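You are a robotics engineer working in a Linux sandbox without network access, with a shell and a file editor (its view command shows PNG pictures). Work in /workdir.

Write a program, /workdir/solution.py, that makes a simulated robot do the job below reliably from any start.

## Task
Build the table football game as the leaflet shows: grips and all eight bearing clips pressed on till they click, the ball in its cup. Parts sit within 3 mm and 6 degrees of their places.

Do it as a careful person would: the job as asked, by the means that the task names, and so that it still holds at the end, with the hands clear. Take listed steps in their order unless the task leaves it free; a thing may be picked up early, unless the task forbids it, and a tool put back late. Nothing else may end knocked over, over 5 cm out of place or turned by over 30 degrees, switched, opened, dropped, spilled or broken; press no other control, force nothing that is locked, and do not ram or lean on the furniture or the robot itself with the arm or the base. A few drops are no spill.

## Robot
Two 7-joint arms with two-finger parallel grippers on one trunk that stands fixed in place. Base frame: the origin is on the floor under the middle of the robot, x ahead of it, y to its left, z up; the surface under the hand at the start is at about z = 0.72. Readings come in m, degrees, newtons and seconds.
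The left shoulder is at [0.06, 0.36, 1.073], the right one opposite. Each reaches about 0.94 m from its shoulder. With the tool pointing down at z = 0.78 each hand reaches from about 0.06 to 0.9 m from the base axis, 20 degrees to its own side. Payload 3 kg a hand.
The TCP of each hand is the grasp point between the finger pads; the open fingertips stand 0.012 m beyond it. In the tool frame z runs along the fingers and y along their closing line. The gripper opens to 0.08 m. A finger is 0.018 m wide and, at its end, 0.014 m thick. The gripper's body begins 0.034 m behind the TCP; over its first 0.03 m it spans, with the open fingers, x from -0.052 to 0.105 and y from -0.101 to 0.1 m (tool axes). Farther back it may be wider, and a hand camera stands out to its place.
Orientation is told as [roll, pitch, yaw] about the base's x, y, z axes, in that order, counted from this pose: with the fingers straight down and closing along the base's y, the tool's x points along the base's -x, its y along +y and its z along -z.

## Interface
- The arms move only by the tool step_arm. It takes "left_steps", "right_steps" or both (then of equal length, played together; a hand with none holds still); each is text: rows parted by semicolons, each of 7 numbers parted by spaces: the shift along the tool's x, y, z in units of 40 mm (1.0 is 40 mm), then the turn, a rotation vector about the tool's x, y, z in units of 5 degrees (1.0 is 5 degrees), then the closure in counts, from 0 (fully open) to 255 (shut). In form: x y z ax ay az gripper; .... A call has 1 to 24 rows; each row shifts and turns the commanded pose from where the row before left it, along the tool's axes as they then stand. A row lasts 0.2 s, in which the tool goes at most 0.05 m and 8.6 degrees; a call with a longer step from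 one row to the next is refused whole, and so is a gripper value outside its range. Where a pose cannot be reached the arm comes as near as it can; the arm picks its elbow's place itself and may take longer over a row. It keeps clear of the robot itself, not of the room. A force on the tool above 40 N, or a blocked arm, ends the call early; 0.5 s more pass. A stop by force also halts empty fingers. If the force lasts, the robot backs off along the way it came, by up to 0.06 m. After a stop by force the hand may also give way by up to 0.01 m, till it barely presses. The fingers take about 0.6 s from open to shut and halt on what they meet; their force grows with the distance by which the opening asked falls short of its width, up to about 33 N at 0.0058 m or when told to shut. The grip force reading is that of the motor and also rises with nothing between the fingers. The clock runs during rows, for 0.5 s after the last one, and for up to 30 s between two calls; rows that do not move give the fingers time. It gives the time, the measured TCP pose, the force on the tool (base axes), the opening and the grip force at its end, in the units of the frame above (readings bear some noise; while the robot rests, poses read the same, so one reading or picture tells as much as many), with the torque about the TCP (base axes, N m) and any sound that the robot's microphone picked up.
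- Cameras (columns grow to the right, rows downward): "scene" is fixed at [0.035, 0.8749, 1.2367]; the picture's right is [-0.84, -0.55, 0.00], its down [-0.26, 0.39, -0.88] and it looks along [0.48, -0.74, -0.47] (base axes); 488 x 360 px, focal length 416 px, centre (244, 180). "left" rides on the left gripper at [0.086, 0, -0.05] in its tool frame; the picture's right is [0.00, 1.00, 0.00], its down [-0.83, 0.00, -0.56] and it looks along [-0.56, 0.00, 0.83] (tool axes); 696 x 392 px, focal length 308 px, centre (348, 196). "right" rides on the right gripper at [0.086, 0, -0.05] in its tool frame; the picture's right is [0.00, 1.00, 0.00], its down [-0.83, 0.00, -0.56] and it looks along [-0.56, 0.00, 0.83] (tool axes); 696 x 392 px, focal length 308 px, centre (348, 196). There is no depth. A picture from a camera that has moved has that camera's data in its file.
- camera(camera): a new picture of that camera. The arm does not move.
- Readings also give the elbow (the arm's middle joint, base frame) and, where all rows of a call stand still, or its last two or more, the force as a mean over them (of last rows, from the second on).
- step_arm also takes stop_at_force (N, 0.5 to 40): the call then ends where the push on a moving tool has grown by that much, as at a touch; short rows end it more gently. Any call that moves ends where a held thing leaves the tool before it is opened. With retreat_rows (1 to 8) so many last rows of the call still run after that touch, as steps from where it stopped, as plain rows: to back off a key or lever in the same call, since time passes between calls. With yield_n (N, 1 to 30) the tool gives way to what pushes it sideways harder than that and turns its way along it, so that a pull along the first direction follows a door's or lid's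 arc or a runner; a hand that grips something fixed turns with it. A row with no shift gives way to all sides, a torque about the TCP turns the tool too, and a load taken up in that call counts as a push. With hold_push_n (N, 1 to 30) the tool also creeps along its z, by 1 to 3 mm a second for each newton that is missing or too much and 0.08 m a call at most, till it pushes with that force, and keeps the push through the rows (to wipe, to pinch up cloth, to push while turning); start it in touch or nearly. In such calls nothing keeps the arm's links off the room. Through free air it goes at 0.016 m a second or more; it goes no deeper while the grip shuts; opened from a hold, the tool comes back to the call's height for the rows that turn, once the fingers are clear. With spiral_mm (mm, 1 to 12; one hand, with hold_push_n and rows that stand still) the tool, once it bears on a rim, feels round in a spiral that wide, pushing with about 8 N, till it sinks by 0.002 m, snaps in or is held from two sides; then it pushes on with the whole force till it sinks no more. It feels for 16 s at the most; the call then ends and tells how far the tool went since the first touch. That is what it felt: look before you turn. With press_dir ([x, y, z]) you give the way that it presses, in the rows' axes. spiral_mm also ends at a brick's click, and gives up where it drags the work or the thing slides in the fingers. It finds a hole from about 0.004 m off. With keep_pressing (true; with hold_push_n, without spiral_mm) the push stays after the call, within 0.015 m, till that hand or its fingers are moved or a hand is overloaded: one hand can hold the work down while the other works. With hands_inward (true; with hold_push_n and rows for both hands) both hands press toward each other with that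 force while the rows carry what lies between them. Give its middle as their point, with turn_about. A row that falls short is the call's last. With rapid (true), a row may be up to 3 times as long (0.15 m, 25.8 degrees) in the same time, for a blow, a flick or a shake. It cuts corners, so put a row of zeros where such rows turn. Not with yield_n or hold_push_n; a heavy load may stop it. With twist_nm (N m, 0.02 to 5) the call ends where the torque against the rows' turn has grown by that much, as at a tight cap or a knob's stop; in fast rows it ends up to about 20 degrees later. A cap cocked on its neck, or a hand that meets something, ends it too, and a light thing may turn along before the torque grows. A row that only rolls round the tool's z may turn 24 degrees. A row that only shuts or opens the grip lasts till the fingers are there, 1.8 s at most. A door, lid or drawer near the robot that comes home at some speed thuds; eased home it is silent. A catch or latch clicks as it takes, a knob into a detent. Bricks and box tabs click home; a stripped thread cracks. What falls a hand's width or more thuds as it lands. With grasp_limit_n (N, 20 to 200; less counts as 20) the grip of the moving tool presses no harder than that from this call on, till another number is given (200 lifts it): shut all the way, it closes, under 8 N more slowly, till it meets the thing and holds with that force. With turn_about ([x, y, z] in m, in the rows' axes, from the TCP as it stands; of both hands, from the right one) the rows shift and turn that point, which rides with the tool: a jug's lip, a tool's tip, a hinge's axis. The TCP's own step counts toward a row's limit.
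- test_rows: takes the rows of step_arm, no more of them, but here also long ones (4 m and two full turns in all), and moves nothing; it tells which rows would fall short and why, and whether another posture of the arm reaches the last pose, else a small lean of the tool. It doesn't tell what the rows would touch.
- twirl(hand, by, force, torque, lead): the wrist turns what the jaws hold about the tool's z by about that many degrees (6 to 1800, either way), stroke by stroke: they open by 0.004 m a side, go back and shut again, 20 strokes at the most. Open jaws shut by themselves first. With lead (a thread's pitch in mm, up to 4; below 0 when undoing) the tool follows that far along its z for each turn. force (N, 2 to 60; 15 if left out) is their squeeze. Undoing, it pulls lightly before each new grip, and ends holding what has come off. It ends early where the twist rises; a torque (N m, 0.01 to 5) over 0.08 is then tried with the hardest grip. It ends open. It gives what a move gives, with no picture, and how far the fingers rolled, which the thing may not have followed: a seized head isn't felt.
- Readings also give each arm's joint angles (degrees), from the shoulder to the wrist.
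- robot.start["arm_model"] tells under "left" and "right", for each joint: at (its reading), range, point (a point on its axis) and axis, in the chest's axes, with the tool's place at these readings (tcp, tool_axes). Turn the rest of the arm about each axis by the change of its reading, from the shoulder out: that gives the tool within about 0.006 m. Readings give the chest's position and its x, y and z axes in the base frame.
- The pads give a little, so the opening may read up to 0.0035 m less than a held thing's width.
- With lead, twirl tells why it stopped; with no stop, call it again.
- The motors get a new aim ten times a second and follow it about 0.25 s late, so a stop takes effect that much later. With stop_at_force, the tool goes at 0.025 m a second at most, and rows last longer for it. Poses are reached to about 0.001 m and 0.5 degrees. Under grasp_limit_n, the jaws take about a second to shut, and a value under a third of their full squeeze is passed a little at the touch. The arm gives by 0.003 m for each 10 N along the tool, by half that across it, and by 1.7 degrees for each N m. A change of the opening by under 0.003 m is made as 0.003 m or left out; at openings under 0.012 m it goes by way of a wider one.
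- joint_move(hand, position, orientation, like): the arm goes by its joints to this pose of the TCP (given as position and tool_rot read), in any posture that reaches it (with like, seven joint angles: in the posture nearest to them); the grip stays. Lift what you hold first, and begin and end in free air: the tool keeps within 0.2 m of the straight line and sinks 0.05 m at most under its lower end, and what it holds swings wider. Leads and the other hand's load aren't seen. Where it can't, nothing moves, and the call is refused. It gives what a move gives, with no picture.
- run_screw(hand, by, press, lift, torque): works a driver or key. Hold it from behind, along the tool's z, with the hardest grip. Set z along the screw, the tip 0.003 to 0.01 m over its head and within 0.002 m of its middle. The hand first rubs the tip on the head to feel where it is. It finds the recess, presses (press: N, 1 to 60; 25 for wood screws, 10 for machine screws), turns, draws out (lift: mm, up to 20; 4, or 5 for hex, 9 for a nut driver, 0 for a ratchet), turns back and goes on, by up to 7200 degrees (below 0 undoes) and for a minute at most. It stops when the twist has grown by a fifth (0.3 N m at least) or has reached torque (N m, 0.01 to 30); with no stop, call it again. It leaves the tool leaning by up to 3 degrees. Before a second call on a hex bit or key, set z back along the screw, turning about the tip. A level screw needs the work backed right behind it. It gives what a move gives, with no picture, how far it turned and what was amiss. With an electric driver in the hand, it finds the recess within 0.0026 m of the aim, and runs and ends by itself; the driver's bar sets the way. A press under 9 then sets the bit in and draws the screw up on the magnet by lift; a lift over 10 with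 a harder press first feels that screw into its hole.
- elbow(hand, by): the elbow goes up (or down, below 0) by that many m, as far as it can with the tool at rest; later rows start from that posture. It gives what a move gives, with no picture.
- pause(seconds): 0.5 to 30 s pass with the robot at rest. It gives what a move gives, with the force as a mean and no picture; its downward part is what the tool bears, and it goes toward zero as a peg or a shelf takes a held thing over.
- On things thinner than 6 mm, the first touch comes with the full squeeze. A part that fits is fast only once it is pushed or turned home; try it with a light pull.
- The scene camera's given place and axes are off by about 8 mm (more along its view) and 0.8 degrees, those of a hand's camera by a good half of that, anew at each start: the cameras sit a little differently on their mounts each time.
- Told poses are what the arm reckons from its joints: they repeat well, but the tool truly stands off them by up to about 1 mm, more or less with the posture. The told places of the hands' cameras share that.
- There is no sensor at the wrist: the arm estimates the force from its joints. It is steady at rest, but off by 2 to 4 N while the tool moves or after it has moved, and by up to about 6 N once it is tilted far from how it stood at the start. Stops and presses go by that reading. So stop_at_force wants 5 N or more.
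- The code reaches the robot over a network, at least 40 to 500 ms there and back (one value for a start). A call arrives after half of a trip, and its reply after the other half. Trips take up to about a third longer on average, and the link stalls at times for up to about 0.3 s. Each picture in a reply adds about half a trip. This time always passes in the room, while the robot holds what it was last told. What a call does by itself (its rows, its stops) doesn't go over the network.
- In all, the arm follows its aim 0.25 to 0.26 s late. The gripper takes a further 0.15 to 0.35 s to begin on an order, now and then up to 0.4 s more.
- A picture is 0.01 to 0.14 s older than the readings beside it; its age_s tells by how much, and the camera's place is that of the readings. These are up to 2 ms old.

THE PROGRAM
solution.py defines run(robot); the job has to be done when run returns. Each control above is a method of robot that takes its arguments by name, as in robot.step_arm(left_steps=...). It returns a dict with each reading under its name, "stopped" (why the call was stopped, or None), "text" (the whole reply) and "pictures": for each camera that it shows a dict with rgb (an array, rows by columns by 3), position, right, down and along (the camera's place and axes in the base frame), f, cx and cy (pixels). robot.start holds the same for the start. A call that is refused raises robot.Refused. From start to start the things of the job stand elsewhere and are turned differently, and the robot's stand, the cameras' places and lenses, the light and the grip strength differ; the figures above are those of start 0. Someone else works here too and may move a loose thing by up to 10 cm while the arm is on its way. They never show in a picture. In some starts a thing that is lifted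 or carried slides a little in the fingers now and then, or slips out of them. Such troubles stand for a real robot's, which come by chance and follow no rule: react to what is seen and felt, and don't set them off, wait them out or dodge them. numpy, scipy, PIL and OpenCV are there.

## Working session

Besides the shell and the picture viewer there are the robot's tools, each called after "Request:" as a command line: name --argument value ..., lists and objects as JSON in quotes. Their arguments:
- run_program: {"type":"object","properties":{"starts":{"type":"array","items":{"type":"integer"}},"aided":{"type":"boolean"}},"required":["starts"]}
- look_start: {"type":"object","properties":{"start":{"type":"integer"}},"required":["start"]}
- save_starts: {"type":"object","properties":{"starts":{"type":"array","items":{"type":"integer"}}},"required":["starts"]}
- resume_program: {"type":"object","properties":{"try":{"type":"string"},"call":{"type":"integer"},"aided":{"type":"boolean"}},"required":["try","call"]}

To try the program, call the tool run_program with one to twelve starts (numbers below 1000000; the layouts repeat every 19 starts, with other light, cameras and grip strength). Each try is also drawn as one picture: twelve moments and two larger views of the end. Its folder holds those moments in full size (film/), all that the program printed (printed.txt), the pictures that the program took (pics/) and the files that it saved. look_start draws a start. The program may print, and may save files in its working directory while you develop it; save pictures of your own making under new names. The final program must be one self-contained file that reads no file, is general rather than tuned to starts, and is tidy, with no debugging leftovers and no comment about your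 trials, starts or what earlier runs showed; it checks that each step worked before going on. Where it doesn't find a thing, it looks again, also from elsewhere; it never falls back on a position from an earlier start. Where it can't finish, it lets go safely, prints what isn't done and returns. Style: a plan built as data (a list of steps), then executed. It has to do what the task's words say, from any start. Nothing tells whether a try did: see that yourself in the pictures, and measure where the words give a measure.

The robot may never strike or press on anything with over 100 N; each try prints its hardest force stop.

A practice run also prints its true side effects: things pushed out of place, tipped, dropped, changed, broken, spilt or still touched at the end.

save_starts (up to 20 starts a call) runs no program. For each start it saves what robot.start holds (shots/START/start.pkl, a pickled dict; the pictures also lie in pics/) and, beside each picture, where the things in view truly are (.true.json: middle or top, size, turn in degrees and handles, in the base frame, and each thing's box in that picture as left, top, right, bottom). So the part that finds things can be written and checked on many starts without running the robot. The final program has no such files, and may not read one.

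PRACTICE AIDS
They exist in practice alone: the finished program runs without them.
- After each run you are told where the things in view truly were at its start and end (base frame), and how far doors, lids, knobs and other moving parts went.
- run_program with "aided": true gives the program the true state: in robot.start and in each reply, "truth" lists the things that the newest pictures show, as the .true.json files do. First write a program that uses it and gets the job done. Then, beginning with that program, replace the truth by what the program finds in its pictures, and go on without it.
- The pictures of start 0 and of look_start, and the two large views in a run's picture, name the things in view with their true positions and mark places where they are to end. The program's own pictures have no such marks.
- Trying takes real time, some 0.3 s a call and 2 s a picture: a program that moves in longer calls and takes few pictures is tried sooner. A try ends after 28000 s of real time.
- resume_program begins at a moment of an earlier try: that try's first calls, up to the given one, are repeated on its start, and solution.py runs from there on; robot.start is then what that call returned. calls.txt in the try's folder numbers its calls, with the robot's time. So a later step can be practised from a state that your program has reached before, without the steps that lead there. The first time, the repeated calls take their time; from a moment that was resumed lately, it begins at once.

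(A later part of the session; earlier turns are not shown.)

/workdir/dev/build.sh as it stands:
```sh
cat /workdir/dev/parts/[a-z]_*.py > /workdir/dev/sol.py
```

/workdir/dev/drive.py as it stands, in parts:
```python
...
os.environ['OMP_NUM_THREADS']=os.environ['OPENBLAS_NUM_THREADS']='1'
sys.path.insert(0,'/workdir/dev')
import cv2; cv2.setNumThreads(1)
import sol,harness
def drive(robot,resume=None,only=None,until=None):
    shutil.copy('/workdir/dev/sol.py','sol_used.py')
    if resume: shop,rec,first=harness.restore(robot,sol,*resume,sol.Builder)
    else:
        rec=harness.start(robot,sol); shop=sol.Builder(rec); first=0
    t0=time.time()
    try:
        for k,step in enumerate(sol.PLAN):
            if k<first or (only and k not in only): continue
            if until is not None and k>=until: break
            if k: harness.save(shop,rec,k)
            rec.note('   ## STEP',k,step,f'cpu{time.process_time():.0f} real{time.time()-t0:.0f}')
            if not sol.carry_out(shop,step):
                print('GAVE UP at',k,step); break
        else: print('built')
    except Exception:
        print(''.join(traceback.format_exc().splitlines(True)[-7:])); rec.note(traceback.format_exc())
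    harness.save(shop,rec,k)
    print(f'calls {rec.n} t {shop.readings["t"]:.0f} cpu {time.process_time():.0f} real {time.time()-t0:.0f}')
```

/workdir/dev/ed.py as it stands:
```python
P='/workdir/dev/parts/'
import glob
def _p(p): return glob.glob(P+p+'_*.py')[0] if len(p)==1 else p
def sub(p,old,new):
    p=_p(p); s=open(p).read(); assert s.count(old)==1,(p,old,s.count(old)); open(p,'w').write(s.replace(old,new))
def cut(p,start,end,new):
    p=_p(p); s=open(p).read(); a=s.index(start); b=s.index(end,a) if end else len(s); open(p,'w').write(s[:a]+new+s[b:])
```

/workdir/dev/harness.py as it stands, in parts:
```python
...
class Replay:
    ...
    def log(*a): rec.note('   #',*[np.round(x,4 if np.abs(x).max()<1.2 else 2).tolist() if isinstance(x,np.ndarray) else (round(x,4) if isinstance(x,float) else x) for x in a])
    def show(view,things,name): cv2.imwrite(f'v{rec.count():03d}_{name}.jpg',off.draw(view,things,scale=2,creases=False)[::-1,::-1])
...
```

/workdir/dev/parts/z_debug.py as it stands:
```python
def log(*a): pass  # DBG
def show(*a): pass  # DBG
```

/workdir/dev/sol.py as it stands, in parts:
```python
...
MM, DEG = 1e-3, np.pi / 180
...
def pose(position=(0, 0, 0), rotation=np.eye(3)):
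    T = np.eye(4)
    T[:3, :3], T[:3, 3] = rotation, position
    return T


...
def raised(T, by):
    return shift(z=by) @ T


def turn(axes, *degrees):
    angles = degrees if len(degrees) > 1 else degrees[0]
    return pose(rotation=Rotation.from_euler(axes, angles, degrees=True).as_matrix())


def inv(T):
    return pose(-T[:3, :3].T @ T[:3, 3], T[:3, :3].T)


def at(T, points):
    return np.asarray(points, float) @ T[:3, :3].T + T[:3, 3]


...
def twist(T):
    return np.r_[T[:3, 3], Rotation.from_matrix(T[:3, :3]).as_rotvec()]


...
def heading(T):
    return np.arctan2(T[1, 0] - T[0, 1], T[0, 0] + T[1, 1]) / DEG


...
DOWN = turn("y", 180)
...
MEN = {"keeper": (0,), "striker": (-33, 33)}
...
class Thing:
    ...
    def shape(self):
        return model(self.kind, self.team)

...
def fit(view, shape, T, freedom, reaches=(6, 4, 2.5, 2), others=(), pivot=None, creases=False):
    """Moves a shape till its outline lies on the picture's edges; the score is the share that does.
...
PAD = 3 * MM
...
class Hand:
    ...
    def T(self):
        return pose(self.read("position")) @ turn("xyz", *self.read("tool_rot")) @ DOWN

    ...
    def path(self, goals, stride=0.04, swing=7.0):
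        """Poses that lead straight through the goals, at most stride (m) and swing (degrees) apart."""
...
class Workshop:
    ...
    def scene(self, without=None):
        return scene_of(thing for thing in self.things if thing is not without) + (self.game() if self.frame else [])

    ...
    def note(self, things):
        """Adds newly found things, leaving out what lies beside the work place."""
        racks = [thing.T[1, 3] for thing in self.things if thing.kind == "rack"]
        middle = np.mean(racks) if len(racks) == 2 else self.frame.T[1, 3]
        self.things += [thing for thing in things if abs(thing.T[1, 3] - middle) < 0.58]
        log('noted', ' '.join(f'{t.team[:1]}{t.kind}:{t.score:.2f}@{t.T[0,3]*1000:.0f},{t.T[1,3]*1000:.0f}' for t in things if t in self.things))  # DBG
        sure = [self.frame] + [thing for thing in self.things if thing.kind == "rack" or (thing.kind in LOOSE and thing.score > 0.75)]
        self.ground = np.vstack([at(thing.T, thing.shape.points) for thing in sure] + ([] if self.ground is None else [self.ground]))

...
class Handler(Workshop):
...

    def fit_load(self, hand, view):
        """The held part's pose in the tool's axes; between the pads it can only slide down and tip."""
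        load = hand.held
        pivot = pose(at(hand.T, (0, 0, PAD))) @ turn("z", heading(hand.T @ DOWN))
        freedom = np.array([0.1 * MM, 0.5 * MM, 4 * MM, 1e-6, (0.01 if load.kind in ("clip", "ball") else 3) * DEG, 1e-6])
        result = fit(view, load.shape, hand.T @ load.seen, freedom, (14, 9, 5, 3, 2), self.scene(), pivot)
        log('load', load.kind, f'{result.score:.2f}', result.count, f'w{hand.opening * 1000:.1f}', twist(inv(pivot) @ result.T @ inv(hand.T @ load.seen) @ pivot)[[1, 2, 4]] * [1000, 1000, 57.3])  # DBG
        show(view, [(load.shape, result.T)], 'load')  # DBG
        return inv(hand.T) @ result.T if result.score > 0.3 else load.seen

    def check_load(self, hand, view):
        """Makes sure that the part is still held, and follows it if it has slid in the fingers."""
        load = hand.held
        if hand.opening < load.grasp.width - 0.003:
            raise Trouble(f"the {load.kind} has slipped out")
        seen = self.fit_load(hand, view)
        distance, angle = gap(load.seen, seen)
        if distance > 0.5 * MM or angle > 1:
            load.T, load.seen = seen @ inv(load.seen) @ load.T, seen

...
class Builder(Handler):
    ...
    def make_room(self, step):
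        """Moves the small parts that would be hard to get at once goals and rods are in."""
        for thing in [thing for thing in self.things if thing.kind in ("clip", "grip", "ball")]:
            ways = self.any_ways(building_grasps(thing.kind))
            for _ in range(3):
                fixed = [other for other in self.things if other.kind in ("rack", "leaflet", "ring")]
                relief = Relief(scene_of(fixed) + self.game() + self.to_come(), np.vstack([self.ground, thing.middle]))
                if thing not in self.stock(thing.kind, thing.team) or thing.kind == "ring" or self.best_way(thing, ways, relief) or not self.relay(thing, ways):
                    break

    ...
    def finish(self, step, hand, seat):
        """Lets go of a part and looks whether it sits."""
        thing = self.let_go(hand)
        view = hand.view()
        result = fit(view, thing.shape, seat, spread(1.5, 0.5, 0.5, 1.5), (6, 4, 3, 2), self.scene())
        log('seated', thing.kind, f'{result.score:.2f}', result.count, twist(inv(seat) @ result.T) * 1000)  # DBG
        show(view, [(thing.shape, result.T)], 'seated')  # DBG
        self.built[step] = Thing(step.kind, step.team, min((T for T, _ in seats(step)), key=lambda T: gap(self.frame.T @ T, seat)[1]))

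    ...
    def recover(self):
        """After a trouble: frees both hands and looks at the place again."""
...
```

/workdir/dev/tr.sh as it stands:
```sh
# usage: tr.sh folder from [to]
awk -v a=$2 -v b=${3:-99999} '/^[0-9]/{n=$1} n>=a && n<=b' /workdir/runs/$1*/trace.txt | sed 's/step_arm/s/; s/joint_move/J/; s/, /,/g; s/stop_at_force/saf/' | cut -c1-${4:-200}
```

View /workdir/runs/019_start0/film.png

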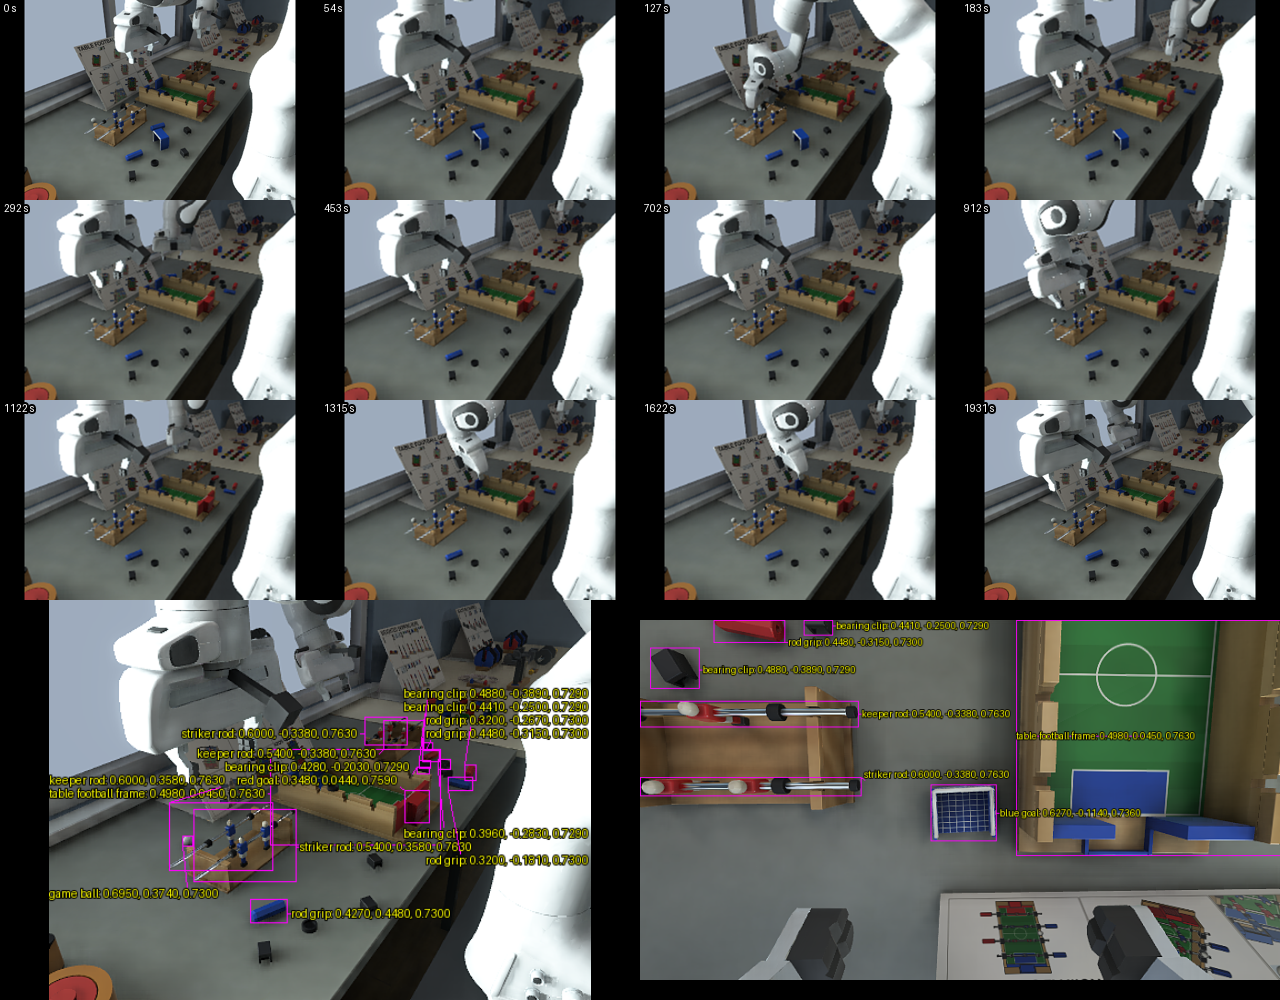

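```bash
cd /workdir; ls runs/019_start0 | grep -E 'v(0|1)' | tr '\n' ' '; python dev/mont.py tmp/a.png 2 0.7 runs/019_start0/v1{18,19,23,24,37,38,42,43}_load.jpg 2>/dev/null || python dev/mont.py tmp/a.png 2 0.7 $(ls runs/019_start0/v1*_load.jpg | sed -n 2,5p); cat dev/mont.py; sh dev/tr.sh 019 180 193 250
```

```text
v048_again.jpg v051_grip.jpg v055_load.jpg v064_grip.jpg v068_clip.jpg v072_load.jpg v081_clip.jpg v087_clip.jpg v094_again.jpg v097_clip.jpg v1007_again.jpg v1010_goal.jpg v1017_again.jpg v101_load.jpg v1025_again.jpg v1033_again.jpg v1036_goal.jpg v1043_again.jpg v1051_again.jpg v1059_again.jpg v1062_goal.jpg v1069_again.jpg v1077_again.jpg v1085_again.jpg v1088_goal.jpg v1095_again.jpg v110_clip.jpg v114_goal.jpg v118_load.jpg v123_frame.jpg v123_load.jpg v130_seated.jpg v134_goal.jpg v138_load.jpg v143_frame.jpg v143_load.jpg v173_goal.jpg v182_again.jpg v185_goal.jpg v189_load.jpg import cv2,numpy as np,sys,glob
def mont(files,out,cols=2,scale=1.0,rot=True,gamma=0.75,crop=None):
    ims=[]
    for f in files:
        im=cv2.imread(f) if isinstance(f,str) else f
        if rot: im=im[::-1,::-1]
        if crop: im=im[crop[1]:crop[3],crop[0]:crop[2]]
        im=(255*(im/255.)**gamma).astype(np.uint8)
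        im=cv2.resize(im,None,fx=scale,fy=scale,interpolation=cv2.INTER_CUBIC)
        if isinstance(f,str): cv2.putText(im,f.split('/')[-1],(5,15),0,0.5,(0,255,255),1)
        ims.append(im)
    H=max(i.shape[0] for i in ims);W=max(i.shape[1] for i in ims)
    ims=[cv2.copyMakeBorder(i,0,H-i.shape[0],0,W-i.shape[1],0) for i in ims]
    while len(ims)%cols: ims.append(ims[0]*0)
    cv2.imwrite(out,np.vstack([np.hstack(ims[i:i+cols]) for i in range(0,len(ims),cols)]))
if __name__=='__main__':
    mont(sys.argv[4:],sys.argv[1],int(sys.argv[2]),float(sys.argv[3]))
180 J  t302.7 l p[640.9,39.6,933.6] r[-0.1,18.9,0.0] F[-1.6,0.3,0.2] w79.5 
181 s  t303.9 l p[640.9,39.6,933.6] r[-0.1,18.9,-0.1] F[-1.6,0.2,0.2] w79.5 
182 camera left
   # noted 
   # take left blue goal [0.6384,-0.1375,0.72] grasp [-8.0,-0.0,47.0] 0.3 0
183 J  t312.1 l p[633.0,-131.6,870.7] r[0.2,-0.2,134.5] F[-0.8,0.2,-0.2] w79.5 
184 s  t313.5 l p[633.0,-131.4,827.0] r[0.2,-0.2,134.5] F[-0.9,0.0,-1.0] w79.5 
185 camera left
   # inspect goal 0.81 27208 [0.42,-0.13,0.0,0.0,0.0,6.07]
186 s  t315.1 l p[633.3,-132.0,827.0] r[0.2,-0.2,134.5] F[-1.0,0.0,-1.0] w69.6 
187 s {'saf': 7} t318.1 l p[633.3,-132.3,767.4] r[0.2,-0.2,134.5] F[-2.1,-0.7,0.4] w69.6 
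188 s  t319.8 l p[633.4,-132.2,767.4] r[0.2,-0.2,134.5] F[-2.0,-0.7,0.3] w57.8 
189 camera left
   # load goal 0.65 179 w57.8 [-0.34,-0.95,-7.34]
190 s  t321.2 l p[632.9,-131.8,862.3] r[0.2,-0.3,134.5] F[-1.9,0.5,-1.4] w57.8 
191 s  t322.0 l p[632.8,-132.1,869.3] r[0.2,-0.2,134.5] F[-1.5,0.6,-1.9] w57.8 
192 J  t324.2 l p[641.2,-102.9,869.5] r[-0.2,-0.1,174.4] F[-1.0,0.4,-0.7] w5.0 stopped (left hand): the held thing left the tool; the commanded pose is now the measured one heard=thud stopped (left hand)=the held thing left the tool; the commanded po
   # TROUBLE lower goal blue goal the left arm was stopped: stopped (left hand): the held thing left the tool; the commanded pose is now the measured one
193 s  t325.4 l p[641.3,-103.8,870.1] r[-0.2,-0.2,174.8] F[-1.0,0.0,-0.3] w12.9 
```

```bash
cd /workdir; python dev/mont.py tmp/a.png 2 0.7 runs/019_start0/v{118,123,138,143}_load.jpg
```

```text
(no output)
```

View /workdir/tmp/a.png

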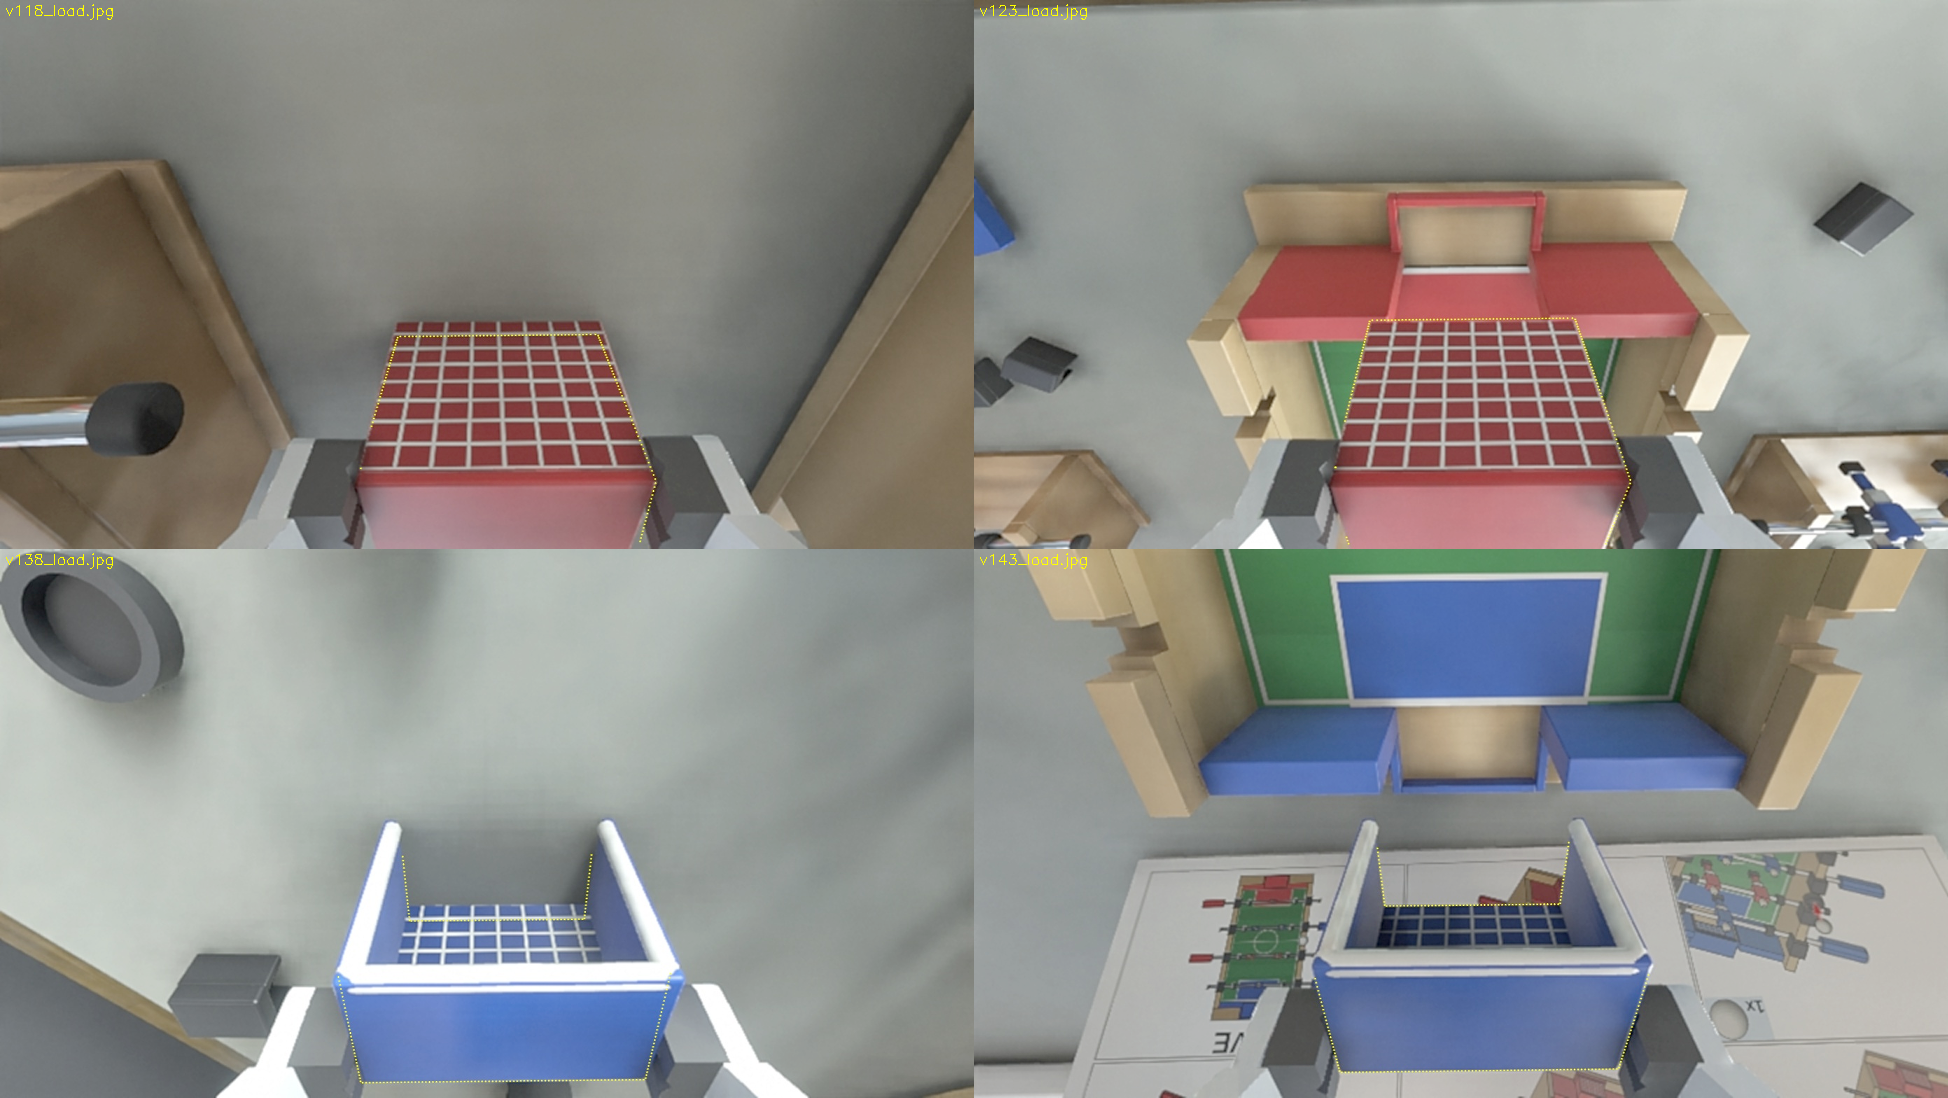

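```bash
cd /workdir; export OMP_NUM_THREADS=1 OPENBLAS_NUM_THREADS=1; python - <<'E'
import sys; sys.path.insert(0,'/workdir/dev')
from ed import *
cut('h','    def fit_load','    def check_load','''    def fit_load(self, hand, view):
        """The held part's pose in the tool's axes; between the pads it can only slide down and tip."""
        load = hand.held
        pivot = pose(at(hand.T, (0, 0, PAD))) @ turn("z", heading(hand.T @ DOWN))
        freedom = np.array([0.1 * MM, 0.5 * MM, 2 * MM, 1e-6, (2 if load.kind in ("grip", *MEN) else 0.01) * DEG, 1e-6])
        results = [fit(view, load.shape, raised(hand.T @ load.seen, -slide * MM), freedom, (6, 4, 3, 2), self.scene(), pivot)
                   for slide in (0, -2, 2, 4.5, 7)]
        result = max(results, key=lambda result: result.score)
        log('load', load.kind, [round(float(r.score), 2) for r in results], result.count, f'w{hand.opening * 1000:.1f}', twist(inv(pivot) @ result.T @ inv(hand.T @ load.seen) @ pivot)[[1, 2, 4]] * [1000, 1000, 57.3], truth(hand, hand.T @ load.T))  # DBG
        show(view, [(load.shape, result.T)], 'load')  # DBG
        return inv(hand.T) @ result.T if result.score > 0.3 else load.seen

''')
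sub('g','''        self.things += [thing for thing in things if abs(thing.T[1, 3] - middle) < 0.58]''','''        self.things += [thing for thing in things if abs(thing.T[1, 3] - middle) < 0.58 and 0.24 < thing.T[0, 3] < 1.0]''')
sub('i','''(6, 4, 3, 2), self.scene())
        log('seated\'''','''(6, 4, 3, 2), self.scene(), creases=thing.kind == "goal")
        log('seated\'''')
sub('i','''for thing in self.things if thing.kind in ("clip", "grip", "ball")]:''','''for thing in self.things if thing.kind in ("clip", "grip", "ball") and thing.score > 0.55]:''')
open('/workdir/dev/parts/z_debug.py','a').write('''def truth(hand, T):  # DBG
    seen = [t for t in (hand.readings.get('truth') or []) if isinstance(t, dict)]  # DBG
    middle = at(T, hand.held.shape.middle)  # DBG
    t = min(seen, key=lambda t: np.linalg.norm(middle - t['centre']), default=None)  # DBG
    if t is None or np.linalg.norm(middle - t['centre']) > 0.03: return ''  # DBG
    return f"true{np.round((t['centre'] - middle) * 1000, 1).tolist()} tilt{t['tilt']}"  # DBG
''')
sub('/workdir/dev/drive.py',"print('GAVE UP at',k,step); break","print('GAVE UP at',k,step); fails+=1\n                if fails>=maxfails: break\n                try: shop.recover()\n                except sol.Trouble as e: print(e); break")
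sub('/workdir/dev/drive.py',"until=None):","until=None,maxfails=1,tries=None):\n    fails=0; sol.TRIES=tries or sol.TRIES")
E
sh dev/build.sh; python - <<'E'
import sys; sys.path.insert(0,'/workdir/dev')
import harness
L=harness.load('/workdir/runs/019_start0')
r=L[143][2]; print(r.keys(), type(r['truth'])); print(str(r['truth'])[:600])
E
cat > solution.py <<'E'
import sys; sys.path.insert(0,'/workdir/dev')
from drive import drive
def run(robot): drive(robot,tries=2,maxfails=2)
E
```

```text
dict_keys(['stopped', 'text', 'taken', 'truth', 'pictures']) <class 'list'>
[{'name': 'table football frame', 'centre': [0.498, 0.045, 0.763], 'size': [0.201, 0.346, 0.086], 'yaw': -91.0, 'tilt': 0, 'foot_top_z': [0.72, 0.806]}, {'name': 'keeper rod', 'centre': [0.54, -0.338, 0.763], 'size': [0.063, 0.013, 0.272], 'yaw': 90.0, 'tilt': 90, 'foot_top_z': [0.732, 0.795]}, {'name': 'striker rod', 'centre': [0.6, -0.338, 0.763], 'size': [0.063, 0.013, 0.272], 'yaw': -90.0, 'tilt': 90, 'foot_top_z': [0.732, 0.795]}, {'name': 'red goal', 'centre': [0.348, 0.044, 0.759], 'size': [0.058, 0.033, 0.048], 'yaw': 89.0, 'tilt': 6, 'foot_top_z': [0.733, 0.784]}, {'name': 'striker ro
```

Request:
run_program --starts '[1,2,3,4]' --aided true

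```text
start 1: the program ran to its end; ended at 1239 s after 840 calls; force stops 0; side effects: none; picture: runs/020_start1/film.png
truly, at the start (base frame, m): table football frame middle [0.557, -0.084, 0.763], turned -94.0 degrees; keeper rod middle [0.64, -0.438, 0.763], turned 90.0 degrees; striker rod middle [0.7, -0.438, 0.763], turned -90.0 degrees; red goal middle [0.505, -0.257, 0.744], turned 161.0 degrees; striker rod middle [0.64, 0.258, 0.763], turned 90.0 degrees; keeper rod middle [0.7, 0.258, 0.763], turned -90.0 degrees; blue goal middle [0.758, 0.17, 0.744], turned -90.0 degrees; rod grip middle [0.561, -0.407, 0.73], turned 160.0 degrees; rod grip middle [0.532, -0.524, 0.73], turned 111.0 degrees; bearing clip middle [0.449, -0.397, 0.729], turned -27.0 degrees; bearing clip middle [0.412, -0.278, 0.729], turned -92.0 degrees; bearing clip middle [0.901, -0.352, 0.729], turned 82.0 degrees; bearing clip middle [0.598, -0.554, 0.729], turned -170.0 degrees; rod grip middle [0.41, 0.198, 0.73], turned -41.0 degrees; rod grip middle [0.541, 0.261, 0.73], turned -15.0 degrees; bearing clip middle [0.533, 0.343, 0.729], turned -113.0 degrees
truly, at the end (base frame, m): table football frame middle [0.557, -0.084, 0.763], turned -94.0 degrees; keeper rod middle [0.456, -0.095, 0.771], turned -4.0 degrees; striker rod middle [0.59, -0.103, 0.771], turned -4.0 degrees; red goal middle [0.405, -0.077, 0.757], turned 87.0 degrees; striker rod middle [0.524, -0.073, 0.771], turned -4.0 degrees; keeper rod middle [0.657, -0.082, 0.771], turned -4.0 degrees; blue goal middle [0.709, -0.098, 0.757], turned -93.0 degrees; game ball middle [0.562, 0.004, 0.811], turned 19.0 degrees; rod grip middle [0.447, -0.234, 0.782], turned 176.0 degrees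; rod grip middle [0.581, -0.242, 0.782], turned -4.0 degrees; bearing clip middle [0.663, -0.003, 0.796], turned -94.0 degrees; bearing clip middle [0.451, -0.172, 0.796], turned -93.0 degrees; bearing clip middle [0.901, -0.352, 0.729], turned 82.0 degrees; bearing clip middle [0.585, -0.18, 0.796], turned -94.0 degrees; rod grip middle [0.532, 0.065, 0.782], turned -4.0 degrees; rod grip middle [0.666, 0.057, 0.782], turned -4.0 degrees
press clip clip on the red striker rod at the wall without the cup: the fingers did not shut on the clip as they should
press clip clip on the blue keeper rod at the wall without the cup: there is no room to take the clip
press clip clip on the blue keeper rod at the wall without the cup: there is no room to take the clip
GAVE UP at 16 press clip clip on the blue keeper rod at the wall without the cup
built
calls 840 t 1239 cpu 130 real 1357

start 2: the program ran to its end; ended at 1217 s after 878 calls; force stops 0; side effects: none; picture: runs/020_start2/film.png
truly, at the start (base frame, m): table football frame middle [0.565, -0.026, 0.763], turned -93.0 degrees; keeper rod middle [0.64, -0.388, 0.763], turned 90.0 degrees; striker rod middle [0.7, -0.388, 0.763], turned -90.0 degrees; red goal middle [0.756, -0.321, 0.744], turned -44.0 degrees; striker rod middle [0.64, 0.308, 0.763], turned 90.0 degrees; keeper rod middle [0.7, 0.308, 0.763], turned -90.0 degrees; blue goal middle [0.565, 0.136, 0.744], turned 26.0 degrees; game ball middle [0.581, 0.328, 0.73], turned -62.0 degrees; rod grip middle [0.411, -0.298, 0.73], turned 170.0 degrees; rod grip middle [0.517, -0.374, 0.73], turned -175.0 degrees; bearing clip middle [0.548, -0.183, 0.729], turned 38.0 degrees; bearing clip middle [0.485, -0.441, 0.729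], turned 73.0 degrees; bearing clip middle [0.62, -0.204, 0.729], turned 124.0 degrees; bearing clip middle [0.473, -0.503, 0.729], turned -123.0 degrees; rod grip middle [0.52, 0.285, 0.73], turned -51.0 degrees; rod grip middle [0.446, 0.226, 0.73], turned -37.0 degrees
truly, at the end (base frame, m): table football frame middle [0.565, -0.026, 0.763], turned -93.0 degrees; keeper rod middle [0.464, -0.037, 0.771], turned -3.0 degrees; striker rod middle [0.598, -0.045, 0.771], turned 177.0 degrees; red goal middle [0.772, -0.249, 0.744], turned 180.0 degrees; striker rod middle [0.531, -0.016, 0.771], turned 177.0 degrees; keeper rod middle [0.665, -0.022, 0.771], turned -3.0 degrees; blue goal middle [0.717, -0.036, 0.757], turned -93.0 degrees; game ball middle [0.568, 0.061, 0.811], turned 111.0 degrees; rod grip middle [0.457, -0.176, 0.782], turned -2.0 degrees; rod grip middle [0.591, -0.184, 0.782], turned -2.0 degrees; bearing clip middle [0.527, -0.119, 0.796], turned -93.0 degrees; bearing clip middle [0.595, -0.122, 0.796], turned 88.0 degrees; bearing clip middle [0.461, -0.116, 0.796], turned 87.0 degrees; bearing clip middle [0.66, -0.125, 0.796], turned -92.0 degrees; rod grip middle [0.671, 0.117, 0.782], turned -3.0 degrees; rod grip middle [0.537, 0.123, 0.782], turned -3.0 degrees
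lower goal red goal: something is in the way of the goal
lower goal red goal: the hand met something on its way to the goal
GAVE UP at 2 lower goal red goal
lay rod blue striker: the striker does not go in
straighten on the red keeper rod: the rod does not stay straight
built
calls 878 t 1217 cpu 93 real 1330

start 3: the program ran to its end; ended at 1407 s after 843 calls; force stops 2, the hardest at 40 N; side effects: none; picture: runs/020_start3/film.png
truly, at the start (base frame, m): table football frame middle [0.583, -0.048, 0.763], turned -96.0 degrees; keeper rod middle [0.64, -0.438, 0.763], turned 90.0 degrees; striker rod middle [0.7, -0.438, 0.763], turned -90.0 degrees; red goal middle [0.477, -0.498, 0.744], turned 109.0 degrees; striker rod middle [0.64, 0.258, 0.763], turned 90.0 degrees; keeper rod middle [0.7, 0.258, 0.763], turned -90.0 degrees; blue goal middle [0.568, 0.13, 0.744], turned -12.0 degrees; game ball middle [0.424, 0.195, 0.73], turned -159.0 degrees; rod grip middle [0.461, -0.276, 0.73], turned 140.0 degrees; rod grip middle [0.524, -0.406, 0.73], turned 132.0 degrees; bearing clip middle [0.546, -0.26, 0.729], turned 42.0 degrees; bearing clip middle [0.506, -0.308, 0.729], turned -12.0 degrees; bearing clip middle [0.386, -0.351, 0.729], turned -89.0 degrees; bearing clip middle [0.542, -0.204, 0.729], turned -84.0 degrees; rod grip middle [0.492, 0.191, 0.73], turned -37.0 degrees; rod grip middle [0.6, 0.263, 0.73], turned -46.0 degrees
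truly, at the end (base frame, m): table football frame middle [0.582, -0.055, 0.763], turned -96.0 degrees; keeper rod middle [0.481, -0.061, 0.771], turned 174.0 degrees; striker rod middle [0.615, -0.076, 0.771], turned 174.0 degrees; red goal middle [0.43, -0.043, 0.757], turned 84.0 degrees; striker rod middle [0.549, -0.043, 0.771], turned -6.0 degrees; keeper rod middle [0.683, -0.057, 0.771], turned 174.0 degrees; blue goal middle [0.733, -0.075, 0.757], turned -96.0 degrees; game ball middle [0.592, 0.032, 0.811], turned -72.0 degrees; rod grip middle [0.466, -0.199, 0.782], turned 174.0 degrees; rod grip middle [0.6, -0.214, 0.782], turned -6.0 degrees; bearing clip middle [0.606, -0.153, 0.796], turned -96.0 degrees; bearing clip middle [0.691, 0.021, 0.796], turned -96.0 degrees; bearing clip middle [0.539, -0.146, 0.796], turned -96.0 degrees; bearing clip middle [0.473, -0.139, 0.796], turned -96.0 degrees; rod grip middle [0.564, 0.095, 0.782], turned 174.0 degrees; rod grip middle [0.698, 0.081, 0.782], turned 174.0 degrees
press clip clip on the red keeper rod at the cup's wall: the clip does not go in
press clip clip on the red keeper rod at the cup's wall: the fingers did not shut on the clip as they should
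GAVE UP at 9 press clip clip on the red keeper rod at the cup's wall
place ball ball: the ball does not go in
built
calls 843 t 1407 cpu 91 real 1561

start 4: the program ran to its end; ended at 1671 s after 1017 calls; force stops 0; side effects: none; picture: runs/020_start4/film.png
truly, at the start (base frame, m): table football frame middle [0.562, -0.001, 0.763], turned -93.0 degrees; keeper rod middle [0.59, -0.338, 0.763], turned 90.0 degrees; striker rod middle [0.65, -0.338, 0.763], turned -90.0 degrees; red goal middle [0.516, -0.179, 0.744], turned 121.0 degrees; striker rod middle [0.59, 0.358, 0.763], turned 90.0 degrees; keeper rod middle [0.65, 0.358, 0.763], turned -90.0 degrees; blue goal middle [0.339, 0.157, 0.744], turned 24.0 degrees; game ball middle [0.796, 0.304, 0.73], turned 152.0 degrees; rod grip middle [0.445, -0.253, 0.73], turned 114.0 degrees; rod grip middle [0.54, -0.309, 0.73], turned 167.0 degrees; bearing clip middle [0.399, -0.467, 0.729], turned -18.0 degrees; bearing clip middle [0.373, -0.192, 0.729], turned 159.0 degrees; bearing clip middle [0.358, -0.303, 0.729], turned 77.0 degrees; bearing clip middle [0.395, -0.345, 0.729], turned -116.0 degrees; rod grip middle [0.485, 0.298, 0.73], turned -50.0 degrees; rod grip middle [0.401, 0.313, 0.73], turned -3.0 degrees
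truly, at the end (base frame, m): table football frame middle [0.565, -0.001, 0.763], turned -93.0 degrees; keeper rod middle [0.467, -0.012, 0.771], turned -3.0 degrees; striker rod middle [0.598, -0.02, 0.771], turned 4.0 degrees; red goal middle [0.413, 0.003, 0.757], turned 87.0 degrees; striker rod middle [0.532, 0.009, 0.771], turned -28.0 degrees; keeper rod middle [0.666, 0.004, 0.771], turned -3.0 degrees; blue goal middle [0.739, -0.016, 0.749], turned 172.0 degrees; game ball middle [0.57, 0.086, 0.811], turned 63.0 degrees; rod grip middle [0.458, -0.151, 0.782], turned -3.0 degrees; rod grip middle [0.592, -0.159, 0.782], turned 177.0 degrees; bearing clip middle [0.595, -0.097, 0.796], turned 87.0 degrees; bearing clip middle [0.604, 0.085, 0.796], turned 87.0 degrees; bearing clip middle [0.461, -0.09, 0.796], turned 87.0 degrees; bearing clip middle [0.527, -0.093, 0.796], turned -93.0 degrees; rod grip middle [0.539, 0.148, 0.782], turned 177.0 degrees; rod grip middle [0.672, 0.143, 0.782], turned -3.0 degrees
lower goal blue goal: the right arm was stopped: stopped (right hand): the held thing left the tool; the commanded pose is now the measured one
lower goal blue goal: no goal is to be seen
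GAVE UP at 3 lower goal blue goal
press clip clip on the blue keeper rod at the wall without the cup: joint_move was refused: it found no way there; nothing moved
built
calls 1017 t 1671 cpu 192 real 1449
```

```bash
cd /workdir; cat > dev/ctx.sh <<'E'
# usage: ctx.sh folder [before] [width] : lines before each TROUBLE
grep -B${2:-8} 'TROUBLE' /workdir/runs/$1*/trace.txt | sed "s/step_arm/s/; s/joint_move/J/; s/, /,/g; s/{'stop_at_force': \([0-9]*\)}/saf\1/; s/stopped in row \([0-9]*\) ([a-z]* hand): the force on the tool changed.*/TOUCH\1/" | cut -c1-${3:-170}
E
sed -i "s/sed 's\/step_arm.*saf\/'/sed \"s\/step_arm\/s\/; s\/joint_move\/J\/; s\/, \/,\/g; s\/{'stop_at_force': \\\\([0-9]*\\\\)}\/saf\\\\1\/; s\/stopped in row \\\\([0-9]*\\\\) ([a-z]* hand): the force on the tool changed.*\/TOUCH\\\\1\/\"/" dev/tr.sh; cat dev/tr.sh; echo; echo ==== 1; sh dev/ctx.sh 020_start1 9; echo ==== 2; sh dev/ctx.sh 020_start2 9
```

```text
# usage: tr.sh folder from [to]
awk -v a=$2 -v b=${3:-99999} '/^[0-9]/{n=$1} n>=a && n<=b' /workdir/runs/$1*/trace.txt | sed "s/step_arm/s/; s/joint_move/J/; s/, /,/g; s/{'stop_at_force': \([0-9]*\)}/saf\1/; s/stopped in row \([0-9]*\) ([a-z]* hand): the force on the tool changed.*/TOUCH\1/" | cut -c1-${4:-200}

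==== 1
481 J  t743.5 l p[399.8,539.7,1040.3] r[0.3,0.0,-0.2] F[1.1,0.8,1.4] w30.4 
482 s  t744.8 l p[399.9,539.6,1040.3] r[0.3,0.0,-0.2] F[1.1,0.8,1.4] w30.4 
483 J  t746.9 r p[596.9,-553.0,870.0] r[0.1,-14.8,9.7] F[-0.8,-1.3,1.1] w30.4 
484 s  t748.3 r p[596.8,-552.9,829.1] r[-0.1,-14.9,9.8] F[-2.1,0.8,0.1] w79.9 
485 camera right
   # inspect clip 0.98 0 [-1.16,-0.0,-0.0,-0.0,0.0,18.49]
486 s  t750.1 r p[596.9,-554.4,829.3] r[-0.1,-14.9,10.8] F[-2.6,-1.0,1.0] w36.5 
487 s saf7 t754.4 r p[597.4,-553.6,737.8] r[-0.1,-14.9,10.9] F[-1.8,-0.7,1.6] w36.5 
488 s  t755.9 r p[597.4,-553.6,737.8] r[-0.1,-14.9,10.8] F[-1.8,-0.7,1.5] w0.0 
   # TROUBLE press clip clip on the red striker rod at the wall without the cup the fingers did not shut on the clip as they should
--
518 s  t801.9 r p[584.5,-180.5,803.5] r[-0.1,-0.2,-3.7] F[-8.5,-4.7,22.4] w18.2  heard=snap
   # pressed True 20N 1.5mm
519 s  t803.1 r p[584.5,-180.5,803.5] r[0.0,-0.3,-3.7] F[-1.9,-1.4,2.6] w18.2 
520 s  t804.3 r p[584.5,-180.5,803.5] r[0.0,-0.3,-3.7] F[-1.3,-1.4,2.5] w30.4 
521 s  t805.6 r p[584.4,-180.5,833.1] r[0.0,-0.3,-3.7] F[-2.2,-1.6,-1.0] w30.4 
522 camera right
   # seated clip 0.56 100 [-1.01,-0.28,-0.11,-1.01,-3.15,2.2]
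   @ state 522
   ## STEP 16 press clip clip on the blue keeper rod at the wall without the cup cpu91 real833
   # TROUBLE press clip clip on the blue keeper rod at the wall without the cup there is no room to take the clip
--
   # inspect clip 0.09 0 [0.56,-5.94,-0.0,-0.0,-0.0,-432.15]
544 s  t843.2 r p[287.5,-395.9,870.3] r[0.0,41.9,5.2] F[-1.5,-0.7,0.9] w79.6 
545 J  t846.4 r p[325.7,-507.1,899.1] r[-0.1,-11.0,110.1] F[-1.5,-0.1,1.6] w79.6 
546 s  t847.6 r p[325.8,-507.3,899.1] r[-0.1,-11.0,110.0] F[-1.6,-0.1,1.7] w79.6 
547 camera right
548 J  t851.1 r p[309.5,-395.5,933.6] r[-0.3,29.0,-0.3] F[-2.0,0.1,-1.1] w79.6 
549 s  t852.4 r p[309.5,-395.6,933.7] r[-0.2,29.0,-0.1] F[-2.0,0.1,-0.9] w79.6 
550 camera right
   # noted 
   # TROUBLE press clip clip on the blue keeper rod at the wall without the cup there is no room to take the clip
==== 2
118 s  t200.4 r p[756.3,-319.8,763.3] r[0.1,0.2,169.4] F[0.3,-2.0,-0.9] w31.9 
119 camera right
   # load goal [0.62,0.62,0.62,0.62,0.61] 69 w31.9 [-1.77,-6.0,-0.0] true[8.8,-2.2,0.2] tilt0
120 s  t201.9 r p[755.5,-320.0,857.7] r[0.1,0.1,169.4] F[0.5,-1.7,-0.7] w31.9 
   # set down goal [0.78,-0.25,0.72] 0.0
121 s  t202.7 r p[755.7,-320.0,868.8] r[0.2,0.1,169.4] F[1.6,-2.5,0.3] w31.9 
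122 J  t209.6 r p[779.7,-249.7,869.9] r[0.0,0.1,-89.9] F[0.3,-0.8,-0.8] w31.9 
123 s  t210.8 r p[779.7,-249.5,858.6] r[0.0,0.1,-89.9] F[0.9,-2.0,-0.6] w31.9 
124 s saf6 t214.3 r p[779.8,-249.8,795.3] r[0.1,0.1,-89.9] F[-0.2,-0.7,-0.2] w31.9 TOUCH5
   # TROUBLE lower goal red goal something is in the way of the goal
--
140 camera right
   # noted clip:0.50@998,-268
   # take right red goal [0.7721,-0.2486,0.72] grasp [-8.0,0.0,47.0] 0.3 0
141 J  t246.0 r p[771.7,-256.6,869.9] r[-0.1,0.1,90.0] F[-0.7,-1.0,1.3] w80.1 
142 s  t247.4 r p[771.9,-256.8,826.8] r[0.0,0.1,89.9] F[-0.2,-1.9,0.4] w80.1 
143 camera right
   # inspect goal 0.84 3029 [0.41,0.0,0.0,-0.0,0.0,-5.47]
144 s  t249.0 r p[772.4,-255.9,826.6] r[0.0,0.1,89.4] F[0.3,-2.3,-0.2] w70.0 
145 s saf7 t252.1 r p[772.4,-256.2,774.6] r[-0.2,0.1,89.3] F[-0.4,-0.8,-0.6] w70.0 TOUCH4
   # TROUBLE lower goal red goal the hand met something on its way to the goal
--
249 s  t403.2 l p[529.9,-18.8,790.6] r[0.2,2.0,-92.7] F[3.6,-1.3,-2.3] w5.3 
250 s saf6 t404.0 l p[531.1,-18.9,790.2] r[0.0,2.1,-92.7] F[-2.0,-2.9,0.5] w5.3 
251 s saf6 t405.1 l p[531.7,-19.2,788.9] r[0.1,2.0,-92.7] F[-2.1,-2.7,1.1] w5.3 TOUCH3
   # enter (2.2,0) h3.4 [0.8595,-0.1173]
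252 s  t406.0 l p[532.1,-18.8,789.7] r[0.0,2.1,-92.7] F[-2.1,-2.6,-0.9] w5.3 
253 s saf6 t406.8 l p[531.0,-18.6,791.0] r[0.3,2.0,-92.6] F[3.4,-2.2,-1.0] w5.3 
254 s saf6 t407.9 l p[530.5,-18.9,789.0] r[0.3,2.0,-92.7] F[4.3,-0.5,1.5] w5.3 TOUCH3
   # enter (-2.2,0) h3.5 [-0.341,0.1262]
255 s  t408.8 l p[529.9,-18.6,791.2] r[0.2,2.0,-92.6] F[4.4,-0.8,-0.8] w5.3 
   # TROUBLE lay rod blue striker the striker does not go in
--
786 camera right
   # frame 0.95 1172 [0.05,0.13,0.11,1.51,-0.21,-0.3]
   # rod 0.74 121 0.2mm 13.2deg
787 s  t1084.1 r p[464.9,-24.4,826.6] r[-0.1,0.0,87.5] F[-1.1,0.0,-0.1] w33.7 
788 s saf6 t1086.2 r p[464.7,-24.4,788.8] r[-0.1,0.0,87.5] F[0.5,-0.5,0.0] w33.7 
789 s  t1087.4 r p[464.7,-24.4,788.9] r[-0.1,0.0,87.5] F[0.9,-0.3,0.1] w11.4 
790 s saf10 t1088.2 r p[464.8,-24.4,788.9] r[-0.1,0.0,87.5] F[0.6,-0.3,0.2] w11.4 
791 s  t1089.4 r p[464.7,-24.4,788.9] r[-0.1,0.0,87.5] F[0.6,-0.3,0.3] w32.6 
792 s  t1090.2 r p[465.0,-24.3,826.4] r[-0.1,0.0,87.4] F[-0.8,-1.3,0.3] w32.6 
   # TROUBLE straighten on the red keeper rod the rod does not stay straight
```

```bash
cd /workdir; echo ==== 3; sh dev/ctx.sh 020_start3 7 150; echo ==== 4; sh dev/ctx.sh 020_start4 7 150; ls runs/020_start1/v48[0-9]* runs/020_start2/v1[0-4]*
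```

```text
==== 3
265 s saf6 t483.2 l p[492.6,50.5,813.5] r[-0.1,0.0,-6.1] F[-0.3,0.8,-1.4] w18.4 TOUCH3
   # enter (0,1.6) h11.8 [0.03,1.27]
266 s  t484.3 l p[492.7,50.4,815.6] r[-0.1,0.0,-6.1] F[-1.1,0.0,-1.6] w18.4 
267 s saf6 t485.3 l p[492.3,47.7,815.6] r[-0.1,0.0,-6.1] F[-0.7,0.6,-1.3] w18.4 
268 s saf6 t486.8 l p[492.5,47.6,813.5] r[-0.1,0.0,-6.1] F[-2.4,0.8,4.6] w18.4 TOUCH3
   # enter (0,-1.6) h11.8 [0.24,-1.62]
269 s  t488.0 l p[492.6,47.6,815.6] r[-0.1,0.0,-6.1] F[-1.8,1.0,-0.5] w18.4 
   # TROUBLE press clip clip on the red keeper rod at the cup's wall the clip does not go in
--
286 J  t524.6 l p[551.6,247.9,869.9] r[-0.1,0.1,0.4] F[-1.7,1.5,-2.1] w79.5 
287 s  t527.0 l p[552.1,248.2,827.1] r[-0.1,0.1,0.4] F[-1.9,0.6,-0.6] w79.5 
288 camera left
   # inspect clip 0.91 0 [-0.44,0.58,0.0,-0.0,-0.0,1.36]
289 s  t529.5 l p[550.9,248.7,827.0] r[-0.1,0.1,0.4] F[-1.6,0.5,-1.3] w30.6 
290 s saf7 t534.0 l p[551.5,248.8,736.4] r[-0.1,0.1,0.4] F[-2.4,1.8,-0.6] w30.6 
291 s  t535.6 l p[551.4,248.9,736.4] r[-0.1,0.1,0.4] F[-2.3,1.9,-0.6] w0.0 
   # TROUBLE press clip clip on the red keeper rod at the cup's wall the fingers did not shut on the clip as they should
--
804 camera left
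   # load ball [0.84,0.82,0.36,0.23,0.23] 77 w18.1 [0.2,1.44,-0.0] true[-0.6,-1.3,-0.4] tilt0
   # frame 0.77 716 [1.12,-0.77,0.2,-0.87,-2.47,-5.18]
805 s saf6 t1333.8 l p[592.2,31.0,827.1] r[0.1,0.0,-96.3] F[-2.4,2.4,0.4] w18.1  stops so far=2,the hardest at 40 N
806 s saf6 t1335.5 l p[592.7,30.9,822.1] r[0.1,0.0,-96.3] F[-2.2,2.9,2.0] w18.1 TOUCH4
   # enter (0,0) h4.3 [0.2867,-0.3146]
807 s  t1336.6 l p[592.1,30.3,822.9] r[0.1,0.1,-96.3] F[-0.6,1.8,0.2] w18.1  stops so far=2,the hardest at 40 N
   # TROUBLE place ball ball the ball does not go in
==== 4
144 s saf7 t267.6 r p[399.6,156.8,767.2] r[0.0,-0.2,111.2] F[-0.5,0.6,2.0] w70.1 
145 s  t269.4 r p[399.7,156.7,767.3] r[0.0,-0.2,111.2] F[-0.5,0.5,2.0] w57.4 
146 camera right
   # load goal [0.96,0.96,0.96,0.01,0.02] 87 w57.4 [-0.1219,0.1025,0.0] true[-0.5,0.6,0.2] tilt0
147 s  t271.3 r p[399.5,157.0,862.4] r[0.1,-0.2,111.2] F[-1.5,0.7,-0.2] w57.4 
148 s  t272.3 r p[399.3,156.4,894.9] r[0.0,-0.2,111.2] F[-0.8,0.3,-1.4] w57.4 
149 J  t275.2 r p[720.7,-8.0,894.7] r[0.2,-0.1,-1.3] F[-0.1,-0.9,-0.2] w0.0 stopped (right hand): the held thing left the tool; the commanded pose is 
   # TROUBLE lower goal blue goal the right arm was stopped: stopped (right hand): the held thing left the tool; the commanded pose is now the measure
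--
344 s  t676.0 r p[751.0,-431.0,934.1] r[-0.2,19.1,29.9] F[-0.1,-0.6,-0.5] w80.0 
345 camera right
346 J  t679.2 r p[756.0,-413.5,934.0] r[0.1,18.8,-60.0] F[-1.4,-1.0,-0.3] w80.0 
347 s  t680.5 r p[756.0,-413.4,933.9] r[0.1,18.8,-59.9] F[-1.4,-1.0,-0.2] w80.0 
348 camera right
   # gone clip [0.7462,-0.0443,0.72] 0.3586
   # noted 
   # TROUBLE lower goal blue goal no goal is to be seen
--
668 s saf7 t1159.9 l p[399.6,520.0,736.1] r[0.1,-0.1,124.8] F[0.8,0.4,0.0] w30.3 
669 s  t1161.0 l p[399.5,520.1,736.2] r[0.1,-0.1,124.8] F[0.7,0.5,0.0] w18.3 
670 camera left
   # load clip [0.53,0.54,0.53,0.24,0.16] 64 w18.3 [-0.4316,-0.3513,0.0] 
671 s  t1162.8 l p[399.2,519.7,831.8] r[0.2,-0.1,124.8] F[1.0,0.2,-1.2] w18.3 
672 s  t1163.7 l p[399.2,520.8,869.7] r[0.2,-0.1,124.9] F[1.3,0.3,-1.7] w18.3 
673 J REFUSED it found no way there; nothing moved
   # TROUBLE press clip clip on the blue keeper rod at the wall without the cup J was refused: it found no way there; nothing moved
runs/020_start1/v485_clip.jpg
runs/020_start2/v102_load.jpg
runs/020_start2/v111_clip.jpg
runs/020_start2/v115_goal.jpg
runs/020_start2/v119_load.jpg
runs/020_start2/v133_goal.jpg
runs/020_start2/v140_again.jpg
runs/020_start2/v143_goal.jpg
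```

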